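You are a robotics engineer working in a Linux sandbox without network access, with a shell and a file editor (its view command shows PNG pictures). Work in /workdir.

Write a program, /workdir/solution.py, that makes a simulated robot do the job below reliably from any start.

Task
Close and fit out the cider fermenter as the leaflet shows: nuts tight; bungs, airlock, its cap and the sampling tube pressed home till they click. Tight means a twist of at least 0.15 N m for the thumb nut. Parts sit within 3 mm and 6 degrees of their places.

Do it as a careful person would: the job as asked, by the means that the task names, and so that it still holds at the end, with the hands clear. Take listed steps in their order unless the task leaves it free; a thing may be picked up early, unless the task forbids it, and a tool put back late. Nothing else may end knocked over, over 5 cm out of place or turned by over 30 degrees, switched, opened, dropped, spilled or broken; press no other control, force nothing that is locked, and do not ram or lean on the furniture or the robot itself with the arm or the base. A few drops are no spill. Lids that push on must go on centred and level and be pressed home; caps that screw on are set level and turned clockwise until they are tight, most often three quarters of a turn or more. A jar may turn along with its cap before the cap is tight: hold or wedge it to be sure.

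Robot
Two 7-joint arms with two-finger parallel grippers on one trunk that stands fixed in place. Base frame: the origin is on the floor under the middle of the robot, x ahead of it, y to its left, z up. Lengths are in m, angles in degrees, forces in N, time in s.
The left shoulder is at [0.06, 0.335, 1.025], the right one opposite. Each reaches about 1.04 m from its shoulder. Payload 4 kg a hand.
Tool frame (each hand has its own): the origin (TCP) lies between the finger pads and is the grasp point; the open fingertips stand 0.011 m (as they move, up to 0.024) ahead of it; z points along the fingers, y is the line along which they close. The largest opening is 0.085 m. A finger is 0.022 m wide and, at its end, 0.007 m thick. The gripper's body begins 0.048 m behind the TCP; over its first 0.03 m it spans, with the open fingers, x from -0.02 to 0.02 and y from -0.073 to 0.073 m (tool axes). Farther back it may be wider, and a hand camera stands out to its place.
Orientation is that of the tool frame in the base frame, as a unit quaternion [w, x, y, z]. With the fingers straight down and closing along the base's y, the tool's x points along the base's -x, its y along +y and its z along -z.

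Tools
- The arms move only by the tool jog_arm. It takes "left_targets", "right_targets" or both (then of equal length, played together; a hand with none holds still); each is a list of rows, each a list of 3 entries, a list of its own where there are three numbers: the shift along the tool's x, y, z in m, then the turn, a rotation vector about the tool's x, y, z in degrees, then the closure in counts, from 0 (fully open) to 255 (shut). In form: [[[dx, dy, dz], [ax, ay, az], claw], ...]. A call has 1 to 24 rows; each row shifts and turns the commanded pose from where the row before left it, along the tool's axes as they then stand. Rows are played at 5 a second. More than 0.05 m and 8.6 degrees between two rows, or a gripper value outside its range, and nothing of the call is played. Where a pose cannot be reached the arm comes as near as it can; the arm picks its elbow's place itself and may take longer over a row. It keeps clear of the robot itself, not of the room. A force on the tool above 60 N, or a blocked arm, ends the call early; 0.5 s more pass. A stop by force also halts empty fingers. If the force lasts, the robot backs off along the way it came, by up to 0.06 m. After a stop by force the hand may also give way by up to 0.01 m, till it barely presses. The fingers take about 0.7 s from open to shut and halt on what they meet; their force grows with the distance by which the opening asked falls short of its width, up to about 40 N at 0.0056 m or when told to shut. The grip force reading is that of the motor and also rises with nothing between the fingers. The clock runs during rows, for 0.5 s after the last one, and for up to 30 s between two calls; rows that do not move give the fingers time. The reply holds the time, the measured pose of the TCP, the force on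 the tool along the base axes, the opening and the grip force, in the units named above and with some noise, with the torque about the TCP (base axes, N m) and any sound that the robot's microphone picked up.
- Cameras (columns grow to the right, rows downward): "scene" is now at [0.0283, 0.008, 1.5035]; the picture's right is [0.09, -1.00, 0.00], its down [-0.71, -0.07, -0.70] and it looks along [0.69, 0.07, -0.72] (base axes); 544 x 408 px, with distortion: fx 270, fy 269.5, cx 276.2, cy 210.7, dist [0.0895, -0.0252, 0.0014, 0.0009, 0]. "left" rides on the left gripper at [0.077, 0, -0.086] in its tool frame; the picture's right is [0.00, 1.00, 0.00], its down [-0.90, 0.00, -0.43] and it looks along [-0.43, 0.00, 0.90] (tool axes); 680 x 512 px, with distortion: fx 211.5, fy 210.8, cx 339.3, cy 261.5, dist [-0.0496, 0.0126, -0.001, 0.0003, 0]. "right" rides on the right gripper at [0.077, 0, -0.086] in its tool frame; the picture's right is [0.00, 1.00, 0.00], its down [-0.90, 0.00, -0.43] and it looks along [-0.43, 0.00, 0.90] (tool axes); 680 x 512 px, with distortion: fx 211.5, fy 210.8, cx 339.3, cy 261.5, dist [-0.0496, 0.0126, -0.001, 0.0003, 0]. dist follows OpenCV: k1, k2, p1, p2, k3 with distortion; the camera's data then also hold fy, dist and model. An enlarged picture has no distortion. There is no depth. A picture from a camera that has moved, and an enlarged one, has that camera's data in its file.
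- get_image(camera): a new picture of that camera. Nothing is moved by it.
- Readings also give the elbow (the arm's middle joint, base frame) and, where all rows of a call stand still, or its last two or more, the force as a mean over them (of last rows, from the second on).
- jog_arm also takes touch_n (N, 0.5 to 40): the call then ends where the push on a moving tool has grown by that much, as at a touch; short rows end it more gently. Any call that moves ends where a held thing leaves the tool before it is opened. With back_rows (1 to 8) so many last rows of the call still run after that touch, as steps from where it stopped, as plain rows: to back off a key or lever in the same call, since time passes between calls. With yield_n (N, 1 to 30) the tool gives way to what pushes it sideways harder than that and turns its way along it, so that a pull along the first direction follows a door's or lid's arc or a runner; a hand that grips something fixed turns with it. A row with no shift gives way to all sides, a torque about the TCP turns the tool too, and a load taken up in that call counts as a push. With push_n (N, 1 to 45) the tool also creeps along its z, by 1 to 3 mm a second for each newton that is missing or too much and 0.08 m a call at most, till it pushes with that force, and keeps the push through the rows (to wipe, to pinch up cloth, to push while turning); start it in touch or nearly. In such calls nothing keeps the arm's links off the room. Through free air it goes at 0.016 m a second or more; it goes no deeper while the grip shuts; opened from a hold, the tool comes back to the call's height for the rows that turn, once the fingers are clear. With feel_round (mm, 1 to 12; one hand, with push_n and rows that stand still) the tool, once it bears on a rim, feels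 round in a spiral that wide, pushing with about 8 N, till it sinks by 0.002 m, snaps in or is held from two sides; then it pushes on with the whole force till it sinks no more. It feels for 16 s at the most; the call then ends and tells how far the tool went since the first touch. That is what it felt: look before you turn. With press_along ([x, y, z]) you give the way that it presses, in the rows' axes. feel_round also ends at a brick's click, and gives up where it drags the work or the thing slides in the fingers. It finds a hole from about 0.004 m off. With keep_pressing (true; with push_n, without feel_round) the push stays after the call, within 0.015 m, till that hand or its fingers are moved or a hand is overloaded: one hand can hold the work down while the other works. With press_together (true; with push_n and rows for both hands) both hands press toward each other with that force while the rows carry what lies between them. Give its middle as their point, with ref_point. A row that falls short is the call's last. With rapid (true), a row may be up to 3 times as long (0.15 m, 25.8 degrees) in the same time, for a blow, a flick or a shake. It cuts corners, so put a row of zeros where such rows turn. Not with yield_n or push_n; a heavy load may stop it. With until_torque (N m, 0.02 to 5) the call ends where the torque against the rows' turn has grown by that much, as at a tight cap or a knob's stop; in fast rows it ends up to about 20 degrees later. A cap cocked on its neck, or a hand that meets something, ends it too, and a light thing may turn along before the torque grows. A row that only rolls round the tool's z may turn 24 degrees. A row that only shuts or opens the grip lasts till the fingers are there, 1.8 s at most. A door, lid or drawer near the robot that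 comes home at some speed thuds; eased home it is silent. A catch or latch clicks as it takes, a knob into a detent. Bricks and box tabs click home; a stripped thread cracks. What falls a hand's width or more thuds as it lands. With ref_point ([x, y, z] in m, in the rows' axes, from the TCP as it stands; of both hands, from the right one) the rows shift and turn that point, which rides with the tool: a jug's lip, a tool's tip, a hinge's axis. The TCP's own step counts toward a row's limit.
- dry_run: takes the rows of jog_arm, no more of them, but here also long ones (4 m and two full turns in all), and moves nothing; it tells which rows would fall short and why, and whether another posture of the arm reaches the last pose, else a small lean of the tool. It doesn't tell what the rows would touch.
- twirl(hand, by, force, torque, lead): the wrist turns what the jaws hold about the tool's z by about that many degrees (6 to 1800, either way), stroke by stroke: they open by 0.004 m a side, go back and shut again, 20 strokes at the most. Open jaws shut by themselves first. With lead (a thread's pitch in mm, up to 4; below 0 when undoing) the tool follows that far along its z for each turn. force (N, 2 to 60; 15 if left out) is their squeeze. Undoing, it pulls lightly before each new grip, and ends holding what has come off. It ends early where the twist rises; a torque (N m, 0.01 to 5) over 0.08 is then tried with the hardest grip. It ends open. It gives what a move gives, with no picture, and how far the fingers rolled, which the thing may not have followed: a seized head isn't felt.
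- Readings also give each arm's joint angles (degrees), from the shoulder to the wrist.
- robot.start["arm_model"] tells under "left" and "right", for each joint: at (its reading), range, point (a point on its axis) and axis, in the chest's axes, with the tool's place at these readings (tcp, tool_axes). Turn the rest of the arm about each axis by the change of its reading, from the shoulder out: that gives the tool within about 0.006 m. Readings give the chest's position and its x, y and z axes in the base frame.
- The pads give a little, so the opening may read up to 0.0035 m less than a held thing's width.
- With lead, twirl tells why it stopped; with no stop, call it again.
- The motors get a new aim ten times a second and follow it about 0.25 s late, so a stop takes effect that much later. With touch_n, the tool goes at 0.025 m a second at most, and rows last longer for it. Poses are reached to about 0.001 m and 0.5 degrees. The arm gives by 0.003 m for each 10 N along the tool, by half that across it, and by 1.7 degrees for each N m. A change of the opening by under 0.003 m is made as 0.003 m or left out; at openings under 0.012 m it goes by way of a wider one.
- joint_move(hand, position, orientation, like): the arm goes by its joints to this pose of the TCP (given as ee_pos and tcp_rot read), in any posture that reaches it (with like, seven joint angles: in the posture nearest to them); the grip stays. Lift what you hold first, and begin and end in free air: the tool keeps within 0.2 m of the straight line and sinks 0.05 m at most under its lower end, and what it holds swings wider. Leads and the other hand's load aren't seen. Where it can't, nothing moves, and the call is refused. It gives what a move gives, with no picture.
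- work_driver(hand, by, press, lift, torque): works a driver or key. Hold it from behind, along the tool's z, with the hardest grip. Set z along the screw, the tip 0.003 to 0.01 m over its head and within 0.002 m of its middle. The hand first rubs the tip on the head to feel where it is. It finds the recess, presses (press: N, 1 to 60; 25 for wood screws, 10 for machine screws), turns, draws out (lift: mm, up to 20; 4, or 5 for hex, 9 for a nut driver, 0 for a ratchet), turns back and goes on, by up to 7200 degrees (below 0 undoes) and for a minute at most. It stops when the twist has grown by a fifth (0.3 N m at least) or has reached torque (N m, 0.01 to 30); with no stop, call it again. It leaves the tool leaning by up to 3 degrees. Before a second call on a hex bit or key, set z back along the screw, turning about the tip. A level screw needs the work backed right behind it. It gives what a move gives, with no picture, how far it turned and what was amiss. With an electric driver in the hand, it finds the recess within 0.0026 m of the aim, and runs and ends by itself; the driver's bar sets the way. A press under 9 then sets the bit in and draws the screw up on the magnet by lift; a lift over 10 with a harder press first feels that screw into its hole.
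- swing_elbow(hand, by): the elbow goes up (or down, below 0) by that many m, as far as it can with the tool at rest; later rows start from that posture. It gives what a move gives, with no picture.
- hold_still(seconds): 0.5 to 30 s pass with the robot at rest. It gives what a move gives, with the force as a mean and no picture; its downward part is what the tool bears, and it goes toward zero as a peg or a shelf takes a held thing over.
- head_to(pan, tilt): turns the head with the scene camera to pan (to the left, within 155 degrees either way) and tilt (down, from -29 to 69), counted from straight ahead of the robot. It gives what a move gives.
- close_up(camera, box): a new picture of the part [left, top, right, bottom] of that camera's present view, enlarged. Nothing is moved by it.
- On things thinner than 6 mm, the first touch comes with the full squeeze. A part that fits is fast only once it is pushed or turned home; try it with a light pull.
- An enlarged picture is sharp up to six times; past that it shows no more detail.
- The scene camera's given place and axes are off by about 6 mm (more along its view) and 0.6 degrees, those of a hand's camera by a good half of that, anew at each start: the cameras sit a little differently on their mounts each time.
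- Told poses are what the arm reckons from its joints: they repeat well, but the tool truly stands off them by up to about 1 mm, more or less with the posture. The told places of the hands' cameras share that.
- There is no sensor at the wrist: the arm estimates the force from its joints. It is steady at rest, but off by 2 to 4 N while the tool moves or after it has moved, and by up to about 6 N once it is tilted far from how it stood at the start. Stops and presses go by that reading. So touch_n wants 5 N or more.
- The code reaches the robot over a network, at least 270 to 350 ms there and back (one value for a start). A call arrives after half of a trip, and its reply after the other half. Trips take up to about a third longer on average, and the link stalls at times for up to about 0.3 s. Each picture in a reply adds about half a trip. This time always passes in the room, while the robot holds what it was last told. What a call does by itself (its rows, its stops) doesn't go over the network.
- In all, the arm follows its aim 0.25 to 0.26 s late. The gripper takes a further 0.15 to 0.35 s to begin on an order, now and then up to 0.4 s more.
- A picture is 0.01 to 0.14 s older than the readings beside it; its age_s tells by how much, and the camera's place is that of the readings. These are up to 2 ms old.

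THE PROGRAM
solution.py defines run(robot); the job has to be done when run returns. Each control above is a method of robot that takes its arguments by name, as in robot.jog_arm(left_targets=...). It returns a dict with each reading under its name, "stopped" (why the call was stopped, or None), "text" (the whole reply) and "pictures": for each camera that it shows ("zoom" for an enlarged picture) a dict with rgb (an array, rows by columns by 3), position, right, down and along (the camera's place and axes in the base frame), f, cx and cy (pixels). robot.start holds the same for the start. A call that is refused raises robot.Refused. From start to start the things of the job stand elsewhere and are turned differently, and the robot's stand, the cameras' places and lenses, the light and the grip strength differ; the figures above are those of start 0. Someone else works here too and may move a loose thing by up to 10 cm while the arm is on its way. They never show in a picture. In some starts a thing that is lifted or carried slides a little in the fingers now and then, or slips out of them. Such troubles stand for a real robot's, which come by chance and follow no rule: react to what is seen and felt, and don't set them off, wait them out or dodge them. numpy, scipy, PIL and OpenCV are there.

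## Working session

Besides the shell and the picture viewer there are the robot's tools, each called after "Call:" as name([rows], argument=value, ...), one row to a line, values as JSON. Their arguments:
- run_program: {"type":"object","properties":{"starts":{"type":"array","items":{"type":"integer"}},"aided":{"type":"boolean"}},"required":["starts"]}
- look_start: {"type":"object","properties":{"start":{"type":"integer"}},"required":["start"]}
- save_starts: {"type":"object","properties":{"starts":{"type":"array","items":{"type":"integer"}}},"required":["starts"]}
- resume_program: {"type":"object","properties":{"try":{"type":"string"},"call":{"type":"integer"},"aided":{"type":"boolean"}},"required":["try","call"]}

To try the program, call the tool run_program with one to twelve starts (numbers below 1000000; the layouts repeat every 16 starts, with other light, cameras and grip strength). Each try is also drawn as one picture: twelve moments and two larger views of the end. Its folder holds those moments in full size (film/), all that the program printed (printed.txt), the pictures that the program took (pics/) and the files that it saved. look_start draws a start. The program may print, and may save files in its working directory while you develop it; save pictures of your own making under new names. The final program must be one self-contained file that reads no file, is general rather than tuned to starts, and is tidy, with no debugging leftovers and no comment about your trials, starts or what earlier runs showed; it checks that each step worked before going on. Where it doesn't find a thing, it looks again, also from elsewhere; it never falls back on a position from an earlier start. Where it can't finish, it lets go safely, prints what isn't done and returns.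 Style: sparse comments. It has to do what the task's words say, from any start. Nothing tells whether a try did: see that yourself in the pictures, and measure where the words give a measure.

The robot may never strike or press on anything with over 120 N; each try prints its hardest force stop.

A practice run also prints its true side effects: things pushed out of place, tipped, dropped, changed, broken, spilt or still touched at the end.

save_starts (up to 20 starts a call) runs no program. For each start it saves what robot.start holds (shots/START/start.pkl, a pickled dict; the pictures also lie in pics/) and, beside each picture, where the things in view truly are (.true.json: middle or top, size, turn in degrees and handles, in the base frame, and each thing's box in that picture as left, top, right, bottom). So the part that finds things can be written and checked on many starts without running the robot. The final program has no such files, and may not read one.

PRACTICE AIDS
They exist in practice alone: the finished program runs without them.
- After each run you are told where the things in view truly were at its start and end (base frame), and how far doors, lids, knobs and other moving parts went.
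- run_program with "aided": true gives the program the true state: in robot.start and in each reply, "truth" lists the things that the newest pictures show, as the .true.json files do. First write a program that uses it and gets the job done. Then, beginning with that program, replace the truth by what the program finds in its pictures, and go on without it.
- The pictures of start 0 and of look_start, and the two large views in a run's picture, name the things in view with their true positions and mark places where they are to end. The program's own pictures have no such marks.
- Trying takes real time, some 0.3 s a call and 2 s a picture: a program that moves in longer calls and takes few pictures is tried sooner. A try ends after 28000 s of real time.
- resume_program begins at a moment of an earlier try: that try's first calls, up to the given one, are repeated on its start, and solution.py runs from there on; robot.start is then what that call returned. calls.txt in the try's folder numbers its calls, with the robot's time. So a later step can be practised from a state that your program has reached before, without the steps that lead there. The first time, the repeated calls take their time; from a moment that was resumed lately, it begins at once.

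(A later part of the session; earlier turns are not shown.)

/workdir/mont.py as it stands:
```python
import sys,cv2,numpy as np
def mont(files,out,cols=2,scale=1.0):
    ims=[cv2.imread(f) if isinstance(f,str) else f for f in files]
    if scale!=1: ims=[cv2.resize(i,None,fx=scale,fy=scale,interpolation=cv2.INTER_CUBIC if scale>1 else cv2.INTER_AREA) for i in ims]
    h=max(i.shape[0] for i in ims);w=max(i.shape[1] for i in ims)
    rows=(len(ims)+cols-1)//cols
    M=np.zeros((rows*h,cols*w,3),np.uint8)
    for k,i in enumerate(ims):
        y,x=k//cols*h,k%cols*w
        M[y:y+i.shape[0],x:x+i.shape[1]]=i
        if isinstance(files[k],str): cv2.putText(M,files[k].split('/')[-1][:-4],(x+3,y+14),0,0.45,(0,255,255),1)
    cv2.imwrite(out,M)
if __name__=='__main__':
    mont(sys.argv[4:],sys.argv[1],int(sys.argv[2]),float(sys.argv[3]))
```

Call:
run_program(starts=[0,1,2,3,4,5,6,7,8,9,10,11], aided=true)

```text
start 0: the program ran to its end; ended at 13 s after 9 calls; force stops 0; side effects: none; picture: runs/003_start0/film.png
truly, at the start (base frame, m): cider fermenter middle [0.728, 0.057, 0.828], turned -101.0 degrees; seal ring middle [0.881, -0.321, 0.752], turned -46.0 degrees; fermenter lid middle [0.805, 0.382, 0.771], turned -90.0 degrees; airlock bell middle [0.708, -0.318, 0.767], turned 42.0 degrees; thermometer middle [0.69, -0.217, 0.761], turned 20.0 degrees; thumb nut middle [0.729, 0.204, 0.749], turned 153.0 degrees; thumb nut middle [0.567, 0.232, 0.749], turned 67.0 degrees; red bung middle [0.666, 0.488, 0.764], turned -90.0 degrees; blue bung middle [0.666, 0.436, 0.764], turned -90.0 degrees; yellow bung middle [0.668, 0.533, 0.753], turned 108.0 degrees; airlock body middle [0.584, 0.055, 0.756], turned -51.0 degrees; airlock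 cap middle [0.728, -0.395, 0.76], turned -177.0 degrees; sampling tube middle [0.714, -0.154, 0.81], turned -76.0 degrees
truly, at the end (base frame, m): cider fermenter middle [0.728, 0.057, 0.828], turned -101.0 degrees; seal ring middle [0.881, -0.321, 0.752], turned -46.0 degrees; fermenter lid middle [0.805, 0.382, 0.771], turned -90.0 degrees; airlock bell middle [0.708, -0.318, 0.767], turned 42.0 degrees; thermometer middle [0.69, -0.217, 0.761], turned 20.0 degrees; thumb nut middle [0.729, 0.204, 0.749], turned 153.0 degrees; thumb nut middle [0.567, 0.232, 0.749], turned 67.0 degrees; red bung middle [0.666, 0.488, 0.764], turned -90.0 degrees; blue bung middle [0.666, 0.436, 0.764], turned -90.0 degrees; yellow bung middle [0.668, 0.533, 0.753], turned 108.0 degrees; airlock body middle [0.584, 0.055, 0.756], turned -51.0 degrees; airlock cap middle [0.728, -0.395, 0.76], turned -177.0 degrees; sampling tube middle [0.714, -0.154, 0.81], turned -76.0 degrees

start 1: the program ran to its end; ended at 10 s after 9 calls; force stops 0; side effects: none; picture: runs/003_start1/film.png
truly, at the start (base frame, m): cider fermenter middle [0.692, 0.041, 0.828], turned -86.0 degrees; seal ring middle [0.81, -0.364, 0.754], turned -129.0 degrees; fermenter lid middle [0.762, 0.312, 0.771], turned -100.0 degrees; airlock bell middle [0.593, -0.381, 0.767], turned 160.0 degrees; thermometer middle [0.805, -0.183, 0.756], turned 105.0 degrees; thumb nut middle [0.515, 0.223, 0.749], turned -151.0 degrees; thumb nut middle [0.543, -0.048, 0.749], turned 94.0 degrees; red bung middle [0.644, 0.441, 0.764], turned -100.0 degrees; blue bung middle [0.635, 0.39, 0.764], turned -100.0 degrees; yellow bung middle [0.63, 0.486, 0.753], turned 0.0 degrees;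 airlock body middle [0.68, -0.164, 0.766], turned -63.0 degrees; airlock cap middle [0.656, -0.347, 0.762], turned 173.0 degrees; sampling tube middle [0.726, -0.209, 0.81], turned -100.0 degrees; airlock board middle [0.709, -0.303, 0.78], turned -100.0 degrees
truly, at the end (base frame, m): cider fermenter middle [0.692, 0.041, 0.828], turned -86.0 degrees; seal ring middle [0.81, -0.364, 0.754], turned -129.0 degrees; fermenter lid middle [0.762, 0.312, 0.771], turned -100.0 degrees; airlock bell middle [0.593, -0.381, 0.767], turned 160.0 degrees; thermometer middle [0.805, -0.183, 0.756], turned 105.0 degrees; thumb nut middle [0.515, 0.223, 0.749], turned -151.0 degrees; thumb nut middle [0.543, -0.048, 0.749], turned 94.0 degrees; red bung middle [0.644, 0.441, 0.764], turned -100.0 degrees; blue bung middle [0.635, 0.39, 0.764], turned -100.0 degrees; yellow bung middle [0.63, 0.486, 0.753], turned 0.0 degrees; airlock body middle [0.68, -0.164, 0.766], turned -63.0 degrees; airlock cap middle [0.656, -0.347, 0.762], turned 173.0 degrees; sampling tube middle [0.726, -0.209, 0.81], turned -100.0 degrees

start 2: the program ran to its end; ended at 10 s after 9 calls; force stops 0; side effects: none; picture: runs/003_start2/film.png
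truly, at the start (base frame, m): cider fermenter middle [0.68, -0.015, 0.828], turned -76.0 degrees; seal ring middle [0.814, -0.378, 0.754], turned -31.0 degrees; fermenter lid middle [0.751, 0.336, 0.771], turned -87.0 degrees; airlock bell middle [0.632, -0.346, 0.767], turned -174.0 degrees; thermometer middle [0.904, -0.285, 0.798], turned -151.0 degrees; thumb nut middle [0.516, 0.272, 0.749], turned -58.0 degrees; thumb nut middle [0.574, 0.154, 0.749], turned 80.0 degrees; red bung middle [0.607, 0.433, 0.764], turned -87.0 degrees; blue bung middle [0.61, 0.381, 0.764], turned -87.0 degrees; yellow bung middle [0.698, 0.48, 0.753], turned -133.0 degrees; airlock body middle [0.835, -0.253, 0.763], turned -31.0 degrees; airlock cap middle [0.56, -0.347, 0.762], turned -54.0 degrees; sampling tube middle [0.686, -0.199, 0.81], turned -91.0 degrees
truly, at the end (base frame, m): cider fermenter middle [0.68, -0.015, 0.828], turned -76.0 degrees; seal ring middle [0.814, -0.378, 0.754], turned -31.0 degrees; fermenter lid middle [0.751, 0.336, 0.771], turned -87.0 degrees; airlock bell middle [0.632, -0.346, 0.767], turned -174.0 degrees; thermometer middle [0.904, -0.285, 0.798], turned -151.0 degrees; thumb nut middle [0.516, 0.272, 0.749], turned -58.0 degrees; thumb nut middle [0.574, 0.154, 0.749], turned 80.0 degrees; red bung middle [0.607, 0.433, 0.764], turned -87.0 degrees; blue bung middle [0.61, 0.381, 0.764], turned -87.0 degrees; yellow bung middle [0.698, 0.48, 0.753], turned -133.0 degrees; airlock body middle [0.835, -0.253, 0.763], turned -31.0 degrees; airlock cap middle [0.56, -0.347, 0.762], turned -54.0 degrees; sampling tube middle [0.686, -0.199, 0.81], turned -91.0 degrees

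start 3: the program ran to its end; ended at 10 s after 9 calls; force stops 0; side effects: none; picture: runs/003_start3/film.png
truly, at the start (base frame, m): cider fermenter middle [0.665, 0.078, 0.828], turned -84.0 degrees; seal ring middle [0.812, -0.285, 0.754], turned 66.0 degrees; fermenter lid middle [0.744, 0.375, 0.771], turned -90.0 degrees; airlock bell middle [0.624, -0.249, 0.767], turned -110.0 degrees; thermometer middle [0.727, -0.146, 0.756], turned -162.0 degrees; thumb nut middle [0.815, 0.202, 0.749], turned 143.0 degrees; thumb nut middle [0.521, 0.191, 0.749], turned 28.0 degrees; red bung middle [0.605, 0.48, 0.764], turned -90.0 degrees; blue bung middle [0.605, 0.428, 0.764], turned -90.0 degrees; yellow bung middle [0.548, 0.541, 0.753], turned -120.0 degrees; airlock body middle [0.84, -0.066, 0.756], turned 88.0 degrees; airlock cap middle [0.608, -0.377, 0.762], turned 57.0 degrees; sampling tube middle [0.66, -0.172, 0.81], turned -86.0 degrees; airlock board middle [0.668, -0.267, 0.78], turned -86.0 degrees; lid board middle [0.7, 0.375, 0.752], turned -90.0 degrees
truly, at the end (base frame, m): cider fermenter middle [0.665, 0.078, 0.828], turned -84.0 degrees; seal ring middle [0.812, -0.285, 0.754], turned 66.0 degrees; fermenter lid middle [0.744, 0.375, 0.771], turned -90.0 degrees; airlock bell middle [0.624, -0.249, 0.767], turned -110.0 degrees; thermometer middle [0.727, -0.146, 0.756], turned -162.0 degrees; thumb nut middle [0.815, 0.202, 0.749], turned 143.0 degrees; thumb nut middle [0.521, 0.191, 0.749], turned 28.0 degrees; red bung middle [0.605, 0.48, 0.764], turned -90.0 degrees; blue bung middle [0.605, 0.428, 0.764], turned -90.0 degrees; yellow bung middle [0.548, 0.541, 0.753], turned -120.0 degrees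; airlock body middle [0.84, -0.066, 0.756], turned 88.0 degrees; airlock cap middle [0.608, -0.377, 0.762], turned 57.0 degrees; sampling tube middle [0.66, -0.172, 0.81], turned -86.0 degrees

start 4: the program ran to its end; ended at 8 s after 9 calls; force stops 0; side effects: none; picture: runs/003_start4/film.png
truly, at the start (base frame, m): cider fermenter middle [0.706, 0.022, 0.828], turned -90.0 degrees; seal ring middle [0.809, -0.425, 0.754], turned -126.0 degrees; fermenter lid middle [0.752, 0.336, 0.771], turned -90.0 degrees; airlock bell middle [0.637, -0.374, 0.767], turned -111.0 degrees; thermometer middle [0.844, -0.281, 0.76], turned -24.0 degrees; thumb nut middle [0.519, 0.215, 0.749], turned 135.0 degrees; thumb nut middle [0.69, 0.159, 0.749], turned 111.0 degrees; red bung middle [0.612, 0.44, 0.764], turned -90.0 degrees; blue bung middle [0.613, 0.388, 0.764], turned -90.0 degrees; yellow bung middle [0.549, 0.306, 0.753], turned 37.0 degrees; airlock body middle [0.58, 0.105, 0.756], turned -153.0 degrees; airlock cap middle [0.587, -0.324, 0.762], turned 80.0 degrees; sampling tube middle [0.721, -0.214, 0.81], turned -96.0 degrees; airlock board middle [0.711, -0.309, 0.78], turned -96.0 degrees
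truly, at the end (base frame, m): cider fermenter middle [0.706, 0.022, 0.828], turned -90.0 degrees; seal ring middle [0.809, -0.425, 0.754], turned -126.0 degrees; fermenter lid middle [0.752, 0.336, 0.771], turned -90.0 degrees; airlock bell middle [0.637, -0.374, 0.767], turned -111.0 degrees; thermometer middle [0.844, -0.281, 0.76], turned -24.0 degrees; thumb nut middle [0.519, 0.215, 0.749], turned 135.0 degrees; thumb nut middle [0.69, 0.159, 0.749], turned 111.0 degrees; red bung middle [0.612, 0.44, 0.764], turned -90.0 degrees; blue bung middle [0.613, 0.388, 0.764], turned -90.0 degrees; yellow bung middle [0.549, 0.306, 0.753], turned 37.0 degrees; airlock body middle [0.58, 0.105, 0.756], turned -153.0 degrees; airlock cap middle [0.587, -0.324, 0.762], turned 80.0 degrees; sampling tube middle [0.721, -0.214, 0.81], turned -96.0 degrees

start 5: the program ran to its end; ended at 10 s after 9 calls; force stops 0; side effects: none; picture: runs/003_start5/film.png
truly, at the start (base frame, m): cider fermenter middle [0.668, 0.11, 0.828], turned -92.0 degrees; seal ring middle [0.809, -0.214, 0.754], turned -177.0 degrees; fermenter lid middle [0.775, 0.407, 0.771], turned -97.0 degrees; airlock bell middle [0.746, -0.335, 0.757], turned -105.0 degrees; thermometer middle [0.638, 0.007, 0.798], turned 37.0 degrees; thumb nut middle [0.605, 0.275, 0.749], turned -21.0 degrees; thumb nut middle [0.724, 0.261, 0.751], turned 179.0 degrees; red bung middle [0.651, 0.529, 0.764], turned -97.0 degrees; blue bung middle [0.644, 0.478, 0.764], turned -97.0 degrees; yellow bung middle [0.535, 0.549, 0.753], turned 33.0 degrees; airlock body middle [0.755, -0.04, 0.766], turned -119.0 degrees; airlock cap middle [0.553, -0.265, 0.762], turned 100.0 degrees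; sampling tube middle [0.702, -0.061, 0.81], turned -95.0 degrees; airlock board middle [0.694, -0.156, 0.78], turned -95.0 degrees
truly, at the end (base frame, m): cider fermenter middle [0.668, 0.11, 0.828], turned -92.0 degrees; seal ring middle [0.809, -0.214, 0.754], turned -177.0 degrees; fermenter lid middle [0.775, 0.407, 0.771], turned -97.0 degrees; airlock bell middle [0.746, -0.335, 0.757], turned -105.0 degrees; thermometer middle [0.638, 0.007, 0.798], turned 37.0 degrees; thumb nut middle [0.605, 0.275, 0.749], turned -21.0 degrees; thumb nut middle [0.724, 0.261, 0.751], turned 179.0 degrees; red bung middle [0.651, 0.529, 0.764], turned -97.0 degrees; blue bung middle [0.644, 0.478, 0.764], turned -97.0 degrees; yellow bung middle [0.535, 0.549, 0.753], turned 33.0 degrees; airlock body middle [0.755, -0.04, 0.766], turned -119.0 degrees; airlock cap middle [0.553, -0.265, 0.762], turned 100.0 degrees; sampling tube middle [0.702, -0.061, 0.81], turned -95.0 degrees

start 6: the program ran to its end; ended at 10 s after 9 calls; force stops 0; side effects: none; picture: runs/003_start6/film.png
truly, at the start (base frame, m): cider fermenter middle [0.692, 0.095, 0.828], turned -85.0 degrees; seal ring middle [0.792, -0.272, 0.754], turned -108.0 degrees; fermenter lid middle [0.751, 0.363, 0.771], turned -90.0 degrees; airlock bell middle [0.535, -0.228, 0.757], turned 154.0 degrees; thermometer middle [0.741, -0.197, 0.808], turned 125.0 degrees; thumb nut middle [0.523, 0.284, 0.749], turned 114.0 degrees; thumb nut middle [0.749, 0.233, 0.759], turned 22.0 degrees; red bung middle [0.613, 0.469, 0.764], turned -90.0 degrees; blue bung middle [0.612, 0.417, 0.764], turned -90.0 degrees; yellow bung middle [0.661, 0.513, 0.753], turned -153.0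 degrees; airlock body middle [0.571, 0.073, 0.756], turned -35.0 degrees; airlock cap middle [0.618, -0.23, 0.762], turned 47.0 degrees; sampling tube middle [0.688, -0.143, 0.81], turned -90.0 degrees; airlock board middle [0.688, -0.238, 0.78], turned -90.0 degrees
truly, at the end (base frame, m): cider fermenter middle [0.692, 0.095, 0.828], turned -85.0 degrees; seal ring middle [0.792, -0.272, 0.754], turned -108.0 degrees; fermenter lid middle [0.751, 0.363, 0.771], turned -90.0 degrees; airlock bell middle [0.535, -0.228, 0.757], turned 154.0 degrees; thermometer middle [0.741, -0.197, 0.808], turned 125.0 degrees; thumb nut middle [0.523, 0.284, 0.749], turned 114.0 degrees; thumb nut middle [0.749, 0.233, 0.759], turned 22.0 degrees; red bung middle [0.613, 0.469, 0.764], turned -90.0 degrees; blue bung middle [0.612, 0.417, 0.764], turned -90.0 degrees; yellow bung middle [0.661, 0.513, 0.753], turned -153.0 degrees; airlock body middle [0.571, 0.073, 0.756], turned -35.0 degrees; airlock cap middle [0.618, -0.23, 0.762], turned 47.0 degrees; sampling tube middle [0.688, -0.143, 0.81], turned -90.0 degrees

start 7: the program ran to its end; ended at 9 s after 9 calls; force stops 0; side effects: none; picture: runs/003_start7/film.png
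truly, at the start (base frame, m): cider fermenter middle [0.676, 0.001, 0.828], turned -108.0 degrees; seal ring middle [0.822, -0.328, 0.754], turned -103.0 degrees; fermenter lid middle [0.772, 0.336, 0.771], turned -88.0 degrees; airlock bell middle [0.565, -0.293, 0.767], turned -141.0 degrees; thermometer middle [0.831, -0.225, 0.761], turned -22.0 degrees; thumb nut middle [0.514, 0.066, 0.749], turned 106.0 degrees; thumb nut middle [0.558, 0.164, 0.749], turned -61.0 degrees; red bung middle [0.629, 0.437, 0.764], turned -88.0 degrees; blue bung middle [0.631, 0.385, 0.764], turned -88.0 degrees; yellow bung middle [0.586, 0.511, 0.753], turned 147.0 degrees; airlock body middle [0.579, -0.217, 0.766], turned 56.0 degrees; airlock cap middle [0.618, -0.339, 0.762], turned -95.0 degrees; sampling tube middle [0.678, -0.183, 0.81], turned -86.0 degrees; lid board middle [0.728, 0.335, 0.752], turned -88.0 degrees
truly, at the end (base frame, m): cider fermenter middle [0.676, 0.001, 0.828], turned -108.0 degrees; seal ring middle [0.822, -0.328, 0.754], turned -103.0 degrees; fermenter lid middle [0.772, 0.336, 0.771], turned -88.0 degrees; airlock bell middle [0.565, -0.293, 0.767], turned -141.0 degrees; thermometer middle [0.831, -0.225, 0.761], turned -22.0 degrees; thumb nut middle [0.514, 0.066, 0.749], turned 106.0 degrees; thumb nut middle [0.558, 0.164, 0.749], turned -61.0 degrees; red bung middle [0.629, 0.437, 0.764], turned -88.0 degrees; blue bung middle [0.631, 0.385, 0.764], turned -88.0 degrees; yellow bung middle [0.586, 0.511, 0.753], turned 147.0 degrees; airlock body middle [0.579, -0.217, 0.766], turned 56.0 degrees; airlock cap middle [0.618, -0.339, 0.762], turned -95.0 degrees; sampling tube middle [0.678, -0.183, 0.81], turned -86.0 degrees

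start 8: the program ran to its end; ended at 10 s after 9 calls; force stops 0; side effects: none; picture: runs/003_start8/film.png
truly, at the start (base frame, m): cider fermenter middle [0.676, 0.032, 0.828], turned -80.0 degrees; seal ring middle [0.769, -0.368, 0.754], turned 172.0 degrees; fermenter lid middle [0.739, 0.329, 0.771], turned -90.0 degrees; airlock bell middle [0.631, -0.389, 0.767], turned 44.0 degrees; thermometer middle [0.563, -0.222, 0.808], turned 133.0 degrees; thumb nut middle [0.808, 0.152, 0.749], turned 3.0 degrees; thumb nut middle [0.596, 0.184, 0.75], turned 41.0 degrees; red bung middle [0.6, 0.434, 0.764], turned -90.0 degrees; blue bung middle [0.6, 0.382, 0.764], turned -90.0 degrees; yellow bung middle [0.521, 0.393, 0.753], turned -150.0 degrees; airlock body middle [0.743, -0.225, 0.766], turned -115.0 degrees; airlock cap middle [0.532, -0.405, 0.759], turned -170.0 degrees; sampling tube middle [0.672, -0.183, 0.81], turned -90.0 degrees; airlock board middle [0.672, -0.278, 0.78], turned -90.0 degrees
truly, at the end (base frame, m): cider fermenter middle [0.676, 0.032, 0.828], turned -80.0 degrees; seal ring middle [0.769, -0.368, 0.754], turned 172.0 degrees; fermenter lid middle [0.739, 0.329, 0.771], turned -90.0 degrees; airlock bell middle [0.631, -0.389, 0.767], turned 44.0 degrees; thermometer middle [0.563, -0.222, 0.808], turned 133.0 degrees; thumb nut middle [0.808, 0.152, 0.749], turned 3.0 degrees; thumb nut middle [0.596, 0.184, 0.75], turned 41.0 degrees; red bung middle [0.6, 0.434, 0.764], turned -90.0 degrees; blue bung middle [0.6, 0.382, 0.764], turned -90.0 degrees; yellow bung middle [0.521, 0.393, 0.753], turned -150.0 degrees; airlock body middle [0.743, -0.225, 0.766], turned -115.0 degrees; airlock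 cap middle [0.532, -0.405, 0.759], turned -170.0 degrees; sampling tube middle [0.672, -0.183, 0.81], turned -90.0 degrees

start 9: the program ran to its end; ended at 13 s after 9 calls; force stops 0; side effects: none; picture: runs/003_start9/film.png
truly, at the start (base frame, m): cider fermenter middle [0.708, 0.106, 0.828], turned -114.0 degrees; seal ring middle [0.843, -0.249, 0.752], turned -59.0 degrees; fermenter lid middle [0.759, 0.413, 0.771], turned -96.0 degrees; airlock bell middle [0.649, -0.291, 0.767], turned -23.0 degrees; thermometer middle [0.715, -0.144, 0.761], turned 174.0 degrees; thumb nut middle [0.619, 0.274, 0.749], turned -72.0 degrees; thumb nut middle [0.567, 0.302, 0.759], turned 27.0 degrees; red bung middle [0.633, 0.533, 0.764], turned -96.0 degrees; blue bung middle [0.627, 0.482, 0.764], turned -96.0 degrees; yellow bung middle [0.539, 0.546, 0.753], turned -69.0 degrees; airlock body middle [0.53, 0.05, 0.756], turned -125.0 degrees; airlock cap middle [0.519, -0.237, 0.757], turned 65.0 degrees; sampling tube middle [0.666, -0.126, 0.81], turned -83.0 degrees; airlock board middle [0.677, -0.22, 0.78], turned -83.0 degrees
truly, at the end (base frame, m): cider fermenter middle [0.708, 0.106, 0.828], turned -114.0 degrees; seal ring middle [0.843, -0.249, 0.752], turned -59.0 degrees; fermenter lid middle [0.759, 0.413, 0.771], turned -96.0 degrees; airlock bell middle [0.649, -0.291, 0.767], turned -23.0 degrees; thermometer middle [0.715, -0.144, 0.761], turned 174.0 degrees; thumb nut middle [0.619, 0.274, 0.749], turned -72.0 degrees; thumb nut middle [0.567, 0.302, 0.759], turned 27.0 degrees; red bung middle [0.633, 0.533, 0.764], turned -96.0 degrees; blue bung middle [0.627, 0.482, 0.764], turned -96.0 degrees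; yellow bung middle [0.539, 0.546, 0.753], turned -69.0 degrees; airlock body middle [0.53, 0.05, 0.756], turned -125.0 degrees; airlock cap middle [0.519, -0.237, 0.757], turned 65.0 degrees; sampling tube middle [0.666, -0.126, 0.81], turned -83.0 degrees

start 10: the program ran to its end; ended at 8 s after 9 calls; force stops 0; side effects: none; picture: runs/003_start10/film.png
truly, at the start (base frame, m): cider fermenter middle [0.66, 0.02, 0.828], turned -90.0 degrees; seal ring middle [0.824, -0.283, 0.754], turned -100.0 degrees; fermenter lid middle [0.776, 0.343, 0.771], turned -89.0 degrees; airlock bell middle [0.554, -0.326, 0.749], turned 107.0 degrees; thermometer middle [0.516, -0.065, 0.798], turned -57.0 degrees; thumb nut middle [0.63, 0.163, 0.749], turned -15.0 degrees; thumb nut middle [0.743, 0.161, 0.749], turned 143.0 degrees; red bung middle [0.634, 0.444, 0.764], turned -89.0 degrees; blue bung middle [0.636, 0.392, 0.764], turned -89.0 degrees; yellow bung middle [0.534, 0.296, 0.753], turned -137.0 degrees; airlock body middle [0.541, 0.031, 0.756], turned -72.0 degrees; airlock cap middle [0.727, -0.438, 0.758], turned 97.0 degrees; sampling tube middle [0.68, -0.196, 0.81], turned -71.0 degrees
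truly, at the end (base frame, m): cider fermenter middle [0.66, 0.02, 0.828], turned -90.0 degrees; seal ring middle [0.824, -0.283, 0.754], turned -100.0 degrees; fermenter lid middle [0.776, 0.343, 0.771], turned -89.0 degrees; airlock bell middle [0.554, -0.326, 0.749], turned 107.0 degrees; thermometer middle [0.516, -0.065, 0.798], turned -57.0 degrees; thumb nut middle [0.63, 0.163, 0.749], turned -15.0 degrees; thumb nut middle [0.743, 0.161, 0.749], turned 143.0 degrees; red bung middle [0.634, 0.444, 0.764], turned -89.0 degrees; blue bung middle [0.636, 0.392, 0.764], turned -89.0 degrees; yellow bung middle [0.534, 0.296, 0.753], turned -137.0 degrees; airlock body middle [0.541, 0.031, 0.756], turned -72.0 degrees; airlock cap middle [0.727, -0.438, 0.758], turned 97.0 degrees; sampling tube middle [0.68, -0.196, 0.81], turned -71.0 degrees

start 11: the program ran to its end; ended at 10 s after 9 calls; force stops 0; side effects: none; picture: runs/003_start11/film.png
truly, at the start (base frame, m): cider fermenter middle [0.702, -0.005, 0.828], turned -90.0 degrees; seal ring middle [0.781, -0.324, 0.754], turned 85.0 degrees; fermenter lid middle [0.75, 0.338, 0.771], turned -89.0 degrees; airlock bell middle [0.606, -0.36, 0.767], turned -55.0 degrees; thermometer middle [0.731, -0.199, 0.761], turned -29.0 degrees; thumb nut middle [0.758, 0.154, 0.749], turned -140.0 degrees; thumb nut middle [0.674, 0.192, 0.753], turned -19.0 degrees; red bung middle [0.609, 0.441, 0.764], turned -89.0 degrees; blue bung middle [0.61, 0.389, 0.764], turned -89.0 degrees; yellow bung middle [0.545, 0.351, 0.753], turned 180.0 degrees; airlock body middle [0.624, -0.238, 0.766], turned -85.0 degrees; airlock cap middle [0.586, -0.436, 0.76], turned -100.0 degrees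; sampling tube middle [0.672, -0.193, 0.81], turned -86.0 degrees; airlock board middle [0.678, -0.288, 0.78], turned -86.0 degrees; lid board middle [0.705, 0.338, 0.752], turned -89.0 degrees
truly, at the end (base frame, m): cider fermenter middle [0.702, -0.005, 0.828], turned -90.0 degrees; seal ring middle [0.781, -0.324, 0.754], turned 85.0 degrees; fermenter lid middle [0.75, 0.338, 0.771], turned -89.0 degrees; airlock bell middle [0.606, -0.36, 0.767], turned -55.0 degrees; thermometer middle [0.731, -0.199, 0.761], turned -29.0 degrees; thumb nut middle [0.758, 0.154, 0.749], turned -140.0 degrees; thumb nut middle [0.674, 0.192, 0.753], turned -19.0 degrees; red bung middle [0.609, 0.441, 0.764], turned -89.0 degrees; blue bung middle [0.61, 0.389, 0.764], turned -89.0 degrees; yellow bung middle [0.545, 0.351, 0.753], turned 180.0 degrees; airlock body middle [0.624, -0.238, 0.766], turned -85.0 degrees; airlock cap middle [0.586, -0.436, 0.76], turned -100.0 degrees; sampling tube middle [0.672, -0.193, 0.81], turned -86.0 degrees
```

Call:
run_program(starts=[12,13,14,15,16,18,26], aided=true)

```text
start 12: the program ran to its end; ended at 11 s after 9 calls; force stops 0; side effects: none; picture: runs/004_start12/film.png
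truly, at the start (base frame, m): cider fermenter middle [0.66, 0.02, 0.828], turned -90.0 degrees; seal ring middle [0.795, -0.365, 0.754], turned 164.0 degrees; fermenter lid middle [0.755, 0.336, 0.771], turned -88.0 degrees; airlock bell middle [0.623, -0.312, 0.767], turned 95.0 degrees; thermometer middle [0.75, -0.14, 0.756], turned 32.0 degrees; thumb nut middle [0.683, 0.16, 0.749], turned 158.0 degrees; thumb nut middle [0.526, 0.225, 0.749], turned 170.0 degrees; red bung middle [0.612, 0.436, 0.764], turned -88.0 degrees; blue bung middle [0.614, 0.384, 0.764], turned -88.0 degrees; yellow bung middle [0.52, 0.46, 0.753], turned -63.0 degrees; airlock body middle [0.939, -0.212, 0.756], turned 180.0 degrees; airlock cap middle [0.607, -0.374, 0.762], turned -97.0 degrees; sampling tube middle [0.697, -0.212, 0.81], turned -92.0 degrees; lid board middle [0.711, 0.335, 0.752], turned -88.0 degrees
truly, at the end (base frame, m): cider fermenter middle [0.66, 0.02, 0.828], turned -90.0 degrees; seal ring middle [0.795, -0.365, 0.754], turned 164.0 degrees; fermenter lid middle [0.755, 0.336, 0.771], turned -88.0 degrees; airlock bell middle [0.623, -0.312, 0.767], turned 95.0 degrees; thermometer middle [0.75, -0.14, 0.756], turned 32.0 degrees; thumb nut middle [0.683, 0.16, 0.749], turned 158.0 degrees; thumb nut middle [0.526, 0.225, 0.749], turned 170.0 degrees; red bung middle [0.612, 0.436, 0.764], turned -88.0 degrees; blue bung middle [0.614, 0.384, 0.764], turned -88.0 degrees; yellow bung middle [0.52, 0.46, 0.753], turned -63.0 degrees; airlock body middle [0.939, -0.212, 0.756], turned 180.0 degrees; airlock cap middle [0.607, -0.374, 0.762], turned -97.0 degrees; sampling tube middle [0.697, -0.212, 0.81], turned -92.0 degrees

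start 13: the program ran to its end; ended at 9 s after 9 calls; force stops 0; side effects: none; picture: runs/004_start13/film.png
truly, at the start (base frame, m): cider fermenter middle [0.713, 0.056, 0.828], turned -97.0 degrees; seal ring middle [0.79, -0.456, 0.754], turned 47.0 degrees; fermenter lid middle [0.794, 0.325, 0.771], turned -90.0 degrees; airlock bell middle [0.675, -0.354, 0.767], turned -159.0 degrees; thermometer middle [0.828, -0.184, 0.756], turned -33.0 degrees; thumb nut middle [0.579, 0.237, 0.749], turned 139.0 degrees; thumb nut middle [0.684, -0.118, 0.749], turned 104.0 degrees; red bung middle [0.655, 0.43, 0.764], turned -90.0 degrees; blue bung middle [0.655, 0.378, 0.764], turned -90.0 degrees; yellow bung middle [0.627, 0.484, 0.753], turned -98.0 degrees; airlock body middle [0.582, -0.11, 0.756], turned -71.0 degrees; airlock cap middle [0.613, -0.367, 0.762], turned 37.0 degrees; sampling tube middle [0.748, -0.216, 0.81], turned -98.0 degrees
truly, at the end (base frame, m): cider fermenter middle [0.713, 0.056, 0.828], turned -97.0 degrees; seal ring middle [0.79, -0.456, 0.754], turned 47.0 degrees; fermenter lid middle [0.794, 0.325, 0.771], turned -90.0 degrees; airlock bell middle [0.675, -0.354, 0.767], turned -159.0 degrees; thermometer middle [0.828, -0.184, 0.756], turned -33.0 degrees; thumb nut middle [0.579, 0.237, 0.749], turned 139.0 degrees; thumb nut middle [0.684, -0.118, 0.749], turned 104.0 degrees; red bung middle [0.655, 0.43, 0.764], turned -90.0 degrees; blue bung middle [0.655, 0.378, 0.764], turned -90.0 degrees; yellow bung middle [0.627, 0.484, 0.753], turned -98.0 degrees; airlock body middle [0.582, -0.11, 0.756], turned -71.0 degrees; airlock cap middle [0.613, -0.367, 0.762], turned 37.0 degrees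; sampling tube middle [0.748, -0.216, 0.81], turned -98.0 degrees

start 14: the program ran to its end; ended at 10 s after 9 calls; force stops 0; side effects: none; picture: runs/004_start14/film.png
truly, at the start (base frame, m): cider fermenter middle [0.69, 0.145, 0.828], turned -91.0 degrees; seal ring middle [0.83, -0.278, 0.754], turned 120.0 degrees; fermenter lid middle [0.751, 0.426, 0.771], turned -94.0 degrees; airlock bell middle [0.511, -0.228, 0.757], turned -25.0 degrees; thermometer middle [0.925, -0.136, 0.751], turned 1.0 degrees; thumb nut middle [0.659, 0.302, 0.759], turned 102.0 degrees; thumb nut middle [0.575, 0.288, 0.752], turned 37.0 degrees; red bung middle [0.619, 0.541, 0.764], turned -94.0 degrees; blue bung middle [0.615, 0.489, 0.764], turned -94.0 degrees; yellow bung middle [0.518, 0.55, 0.753], turned 100.0 degrees; airlock body middle [0.675, -0.03, 0.756], turned 37.0 degrees; airlock cap middle [0.595, -0.268, 0.762], turned -118.0 degrees; sampling tube middle [0.72, -0.12, 0.81], turned -99.0 degrees; lid board middle [0.707, 0.429, 0.752], turned -94.0 degrees; airlock board middle [0.706, -0.214, 0.78], turned -99.0 degrees
truly, at the end (base frame, m): cider fermenter middle [0.69, 0.145, 0.828], turned -91.0 degrees; seal ring middle [0.83, -0.278, 0.754], turned 120.0 degrees; fermenter lid middle [0.751, 0.426, 0.771], turned -94.0 degrees; airlock bell middle [0.511, -0.228, 0.757], turned -25.0 degrees; thermometer middle [0.925, -0.136, 0.751], turned 1.0 degrees; thumb nut middle [0.659, 0.302, 0.759], turned 102.0 degrees; thumb nut middle [0.575, 0.288, 0.752], turned 37.0 degrees; red bung middle [0.619, 0.541, 0.764], turned -94.0 degrees; blue bung middle [0.615, 0.489, 0.764], turned -94.0 degrees;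 yellow bung middle [0.518, 0.55, 0.753], turned 100.0 degrees; airlock body middle [0.675, -0.03, 0.756], turned 37.0 degrees; airlock cap middle [0.595, -0.268, 0.762], turned -118.0 degrees; sampling tube middle [0.72, -0.12, 0.81], turned -99.0 degrees

start 15: the program ran to its end; ended at 12 s after 9 calls; force stops 0; side effects: none; picture: runs/004_start15/film.png
truly, at the start (base frame, m): cider fermenter middle [0.666, 0.131, 0.828], turned -87.0 degrees; seal ring middle [0.79, -0.196, 0.754], turned 30.0 degrees; fermenter lid middle [0.731, 0.422, 0.771], turned -91.0 degrees; airlock bell middle [0.664, -0.358, 0.749], turned 178.0 degrees; thermometer middle [0.59, -0.094, 0.758], turned -7.0 degrees; thumb nut middle [0.831, 0.249, 0.749], turned -5.0 degrees; thumb nut middle [0.632, 0.272, 0.749], turned 16.0 degrees; red bung middle [0.592, 0.528, 0.764], turned -91.0 degrees; blue bung middle [0.592, 0.476, 0.764], turned -91.0 degrees; yellow bung middle [0.592, 0.424, 0.764], turned -91.0 degrees; airlock body middle [0.561, -0.036, 0.756], turned 75.0 degrees; airlock cap middle [0.624, -0.266, 0.762], turned 134.0 degrees; sampling tube middle [0.709, -0.099, 0.81], turned -85.0 degrees; airlock board middle [0.718, -0.194, 0.78], turned -85.0 degrees
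truly, at the end (base frame, m): cider fermenter middle [0.666, 0.131, 0.828], turned -87.0 degrees; seal ring middle [0.79, -0.196, 0.754], turned 30.0 degrees; fermenter lid middle [0.731, 0.422, 0.771], turned -91.0 degrees; airlock bell middle [0.664, -0.358, 0.749], turned 178.0 degrees; thermometer middle [0.59, -0.094, 0.758], turned -7.0 degrees; thumb nut middle [0.831, 0.249, 0.749], turned -5.0 degrees; thumb nut middle [0.632, 0.272, 0.749], turned 16.0 degrees; red bung middle [0.592, 0.528, 0.764], turned -91.0 degrees; blue bung middle [0.592, 0.476, 0.764], turned -91.0 degrees; yellow bung middle [0.592, 0.424, 0.764], turned -91.0 degrees; airlock body middle [0.561, -0.036, 0.756], turned 75.0 degrees; airlock cap middle [0.624, -0.266, 0.762], turned 134.0 degrees; sampling tube middle [0.709, -0.099, 0.81], turned -85.0 degrees

start 16: the program ran to its end; ended at 11 s after 9 calls; force stops 0; side effects: none; picture: runs/004_start16/film.png
truly, at the start (base frame, m): cider fermenter middle [0.728, 0.057, 0.828], turned -101.0 degrees; seal ring middle [0.881, -0.321, 0.752], turned -46.0 degrees; fermenter lid middle [0.805, 0.382, 0.771], turned -90.0 degrees; airlock bell middle [0.708, -0.318, 0.767], turned 42.0 degrees; thermometer middle [0.69, -0.217, 0.761], turned 20.0 degrees; thumb nut middle [0.729, 0.204, 0.749], turned 153.0 degrees; thumb nut middle [0.567, 0.232, 0.749], turned 67.0 degrees; red bung middle [0.666, 0.488, 0.764], turned -90.0 degrees; blue bung middle [0.666, 0.436, 0.764], turned -90.0 degrees; yellow bung middle [0.668, 0.533, 0.753], turned 108.0 degrees; airlock body middle [0.584, 0.055, 0.756], turned -51.0 degrees; airlock cap middle [0.728, -0.395, 0.76], turned -177.0 degrees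; sampling tube middle [0.714, -0.154, 0.81], turned -76.0 degrees; lid board middle [0.76, 0.382, 0.752], turned -90.0 degrees
truly, at the end (base frame, m): cider fermenter middle [0.728, 0.057, 0.828], turned -101.0 degrees; seal ring middle [0.881, -0.321, 0.752], turned -46.0 degrees; fermenter lid middle [0.805, 0.382, 0.771], turned -90.0 degrees; airlock bell middle [0.708, -0.318, 0.767], turned 42.0 degrees; thermometer middle [0.69, -0.217, 0.761], turned 20.0 degrees; thumb nut middle [0.729, 0.204, 0.749], turned 153.0 degrees; thumb nut middle [0.567, 0.232, 0.749], turned 67.0 degrees; red bung middle [0.666, 0.488, 0.764], turned -90.0 degrees; blue bung middle [0.666, 0.436, 0.764], turned -90.0 degrees; yellow bung middle [0.668, 0.533, 0.753], turned 108.0 degrees; airlock body middle [0.584, 0.055, 0.756], turned -51.0 degrees; airlock cap middle [0.728, -0.395, 0.76], turned -177.0 degrees; sampling tube middle [0.714, -0.154, 0.81], turned -76.0 degrees

start 18: the program ran to its end; ended at 12 s after 9 calls; force stops 0; side effects: none; picture: runs/004_start18/film.png
truly, at the start (base frame, m): cider fermenter middle [0.68, -0.015, 0.828], turned -76.0 degrees; seal ring middle [0.814, -0.378, 0.754], turned -31.0 degrees; fermenter lid middle [0.751, 0.336, 0.771], turned -87.0 degrees; airlock bell middle [0.632, -0.346, 0.767], turned -174.0 degrees; thermometer middle [0.904, -0.285, 0.798], turned -151.0 degrees; thumb nut middle [0.516, 0.272, 0.749], turned -58.0 degrees; thumb nut middle [0.574, 0.154, 0.749], turned 80.0 degrees; red bung middle [0.607, 0.433, 0.764], turned -87.0 degrees; blue bung middle [0.61, 0.381, 0.764], turned -87.0 degrees; yellow bung middle [0.698, 0.48, 0.753], turned -133.0 degrees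; airlock body middle [0.835, -0.253, 0.763], turned -31.0 degrees; airlock cap middle [0.56, -0.347, 0.762], turned -54.0 degrees; sampling tube middle [0.686, -0.199, 0.81], turned -91.0 degrees
truly, at the end (base frame, m): cider fermenter middle [0.68, -0.015, 0.828], turned -76.0 degrees; seal ring middle [0.814, -0.378, 0.754], turned -31.0 degrees; fermenter lid middle [0.751, 0.336, 0.771], turned -87.0 degrees; airlock bell middle [0.632, -0.346, 0.767], turned -174.0 degrees; thermometer middle [0.904, -0.285, 0.798], turned -151.0 degrees; thumb nut middle [0.516, 0.272, 0.749], turned -58.0 degrees; thumb nut middle [0.574, 0.154, 0.749], turned 80.0 degrees; red bung middle [0.607, 0.433, 0.764], turned -87.0 degrees; blue bung middle [0.61, 0.381, 0.764], turned -87.0 degrees; yellow bung middle [0.698, 0.48, 0.753], turned -133.0 degrees; airlock body middle [0.835, -0.253, 0.763], turned -31.0 degrees; airlock cap middle [0.56, -0.347, 0.762], turned -54.0 degrees; sampling tube middle [0.686, -0.199, 0.81], turned -91.0 degrees

start 26: the program ran to its end; ended at 10 s after 9 calls; force stops 0; side effects: none; picture: runs/004_start26/film.png
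truly, at the start (base frame, m): cider fermenter middle [0.66, 0.02, 0.828], turned -90.0 degrees; seal ring middle [0.824, -0.283, 0.754], turned -100.0 degrees; fermenter lid middle [0.776, 0.343, 0.771], turned -89.0 degrees; airlock bell middle [0.554, -0.326, 0.749], turned 107.0 degrees; thermometer middle [0.516, -0.065, 0.798], turned -57.0 degrees; thumb nut middle [0.63, 0.163, 0.749], turned -15.0 degrees; thumb nut middle [0.743, 0.161, 0.749], turned 143.0 degrees; red bung middle [0.634, 0.444, 0.764], turned -89.0 degrees; blue bung middle [0.636, 0.392, 0.764], turned -89.0 degrees; yellow bung middle [0.534, 0.296, 0.753], turned -137.0 degrees; airlock body middle [0.541, 0.031, 0.756], turned -72.0 degrees; airlock cap middle [0.727, -0.438, 0.758], turned 97.0 degrees; sampling tube middle [0.68, -0.196, 0.81], turned -71.0 degrees; airlock board middle [0.712, -0.286, 0.78], turned -71.0 degrees
truly, at the end (base frame, m): cider fermenter middle [0.66, 0.02, 0.828], turned -90.0 degrees; seal ring middle [0.824, -0.283, 0.754], turned -100.0 degrees; fermenter lid middle [0.776, 0.343, 0.771], turned -89.0 degrees; airlock bell middle [0.554, -0.326, 0.749], turned 107.0 degrees; thermometer middle [0.516, -0.065, 0.798], turned -57.0 degrees; thumb nut middle [0.63, 0.163, 0.749], turned -15.0 degrees; thumb nut middle [0.743, 0.161, 0.749], turned 143.0 degrees; red bung middle [0.634, 0.444, 0.764], turned -89.0 degrees; blue bung middle [0.636, 0.392, 0.764], turned -89.0 degrees; yellow bung middle [0.534, 0.296, 0.753], turned -137.0 degrees; airlock body middle [0.541, 0.031, 0.756], turned -72.0 degrees; airlock cap middle [0.727, -0.438, 0.758], turned 97.0 degrees; sampling tube middle [0.68, -0.196, 0.81], turned -71.0 degrees
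```

```bash
cd /workdir; ls runs/003_start0/pics; mkdir -p sv; for s in $(seq 0 15); do d=$(ls -d runs/00[34]_start$s); for k in 04 05 06 07 08 09; do f=$(ls $d/pics/*_zoom.png | sed -n "$((10#$k-3))p"); cp $f sv/s${s}_$((10#$k-4)).png; cp ${f%.png}.json sv/s${s}_$((10#$k-4)).json; done; cp $d/truth.json sv/s${s}_truth.json; done; python3 mont.py /tmp/a.png 4 0.9 $(for s in $(seq 0 15); do echo sv/s${s}_5.png; done); python3 mont.py /tmp/b.png 4 0.9 $(for s in $(seq 0 15); do echo sv/s${s}_2.png; done)
```

```text
000_left.json
000_left.png
000_right.json
000_right.png
000_scene.json
000_scene.png
004_scene.json
004_scene.png
005_zoom.json
005_zoom.png
006_zoom.json
006_zoom.png
007_zoom.json
007_zoom.png
008_zoom.json
008_zoom.png
009_zoom.json
009_zoom.png
010_zoom.json
010_zoom.png
```

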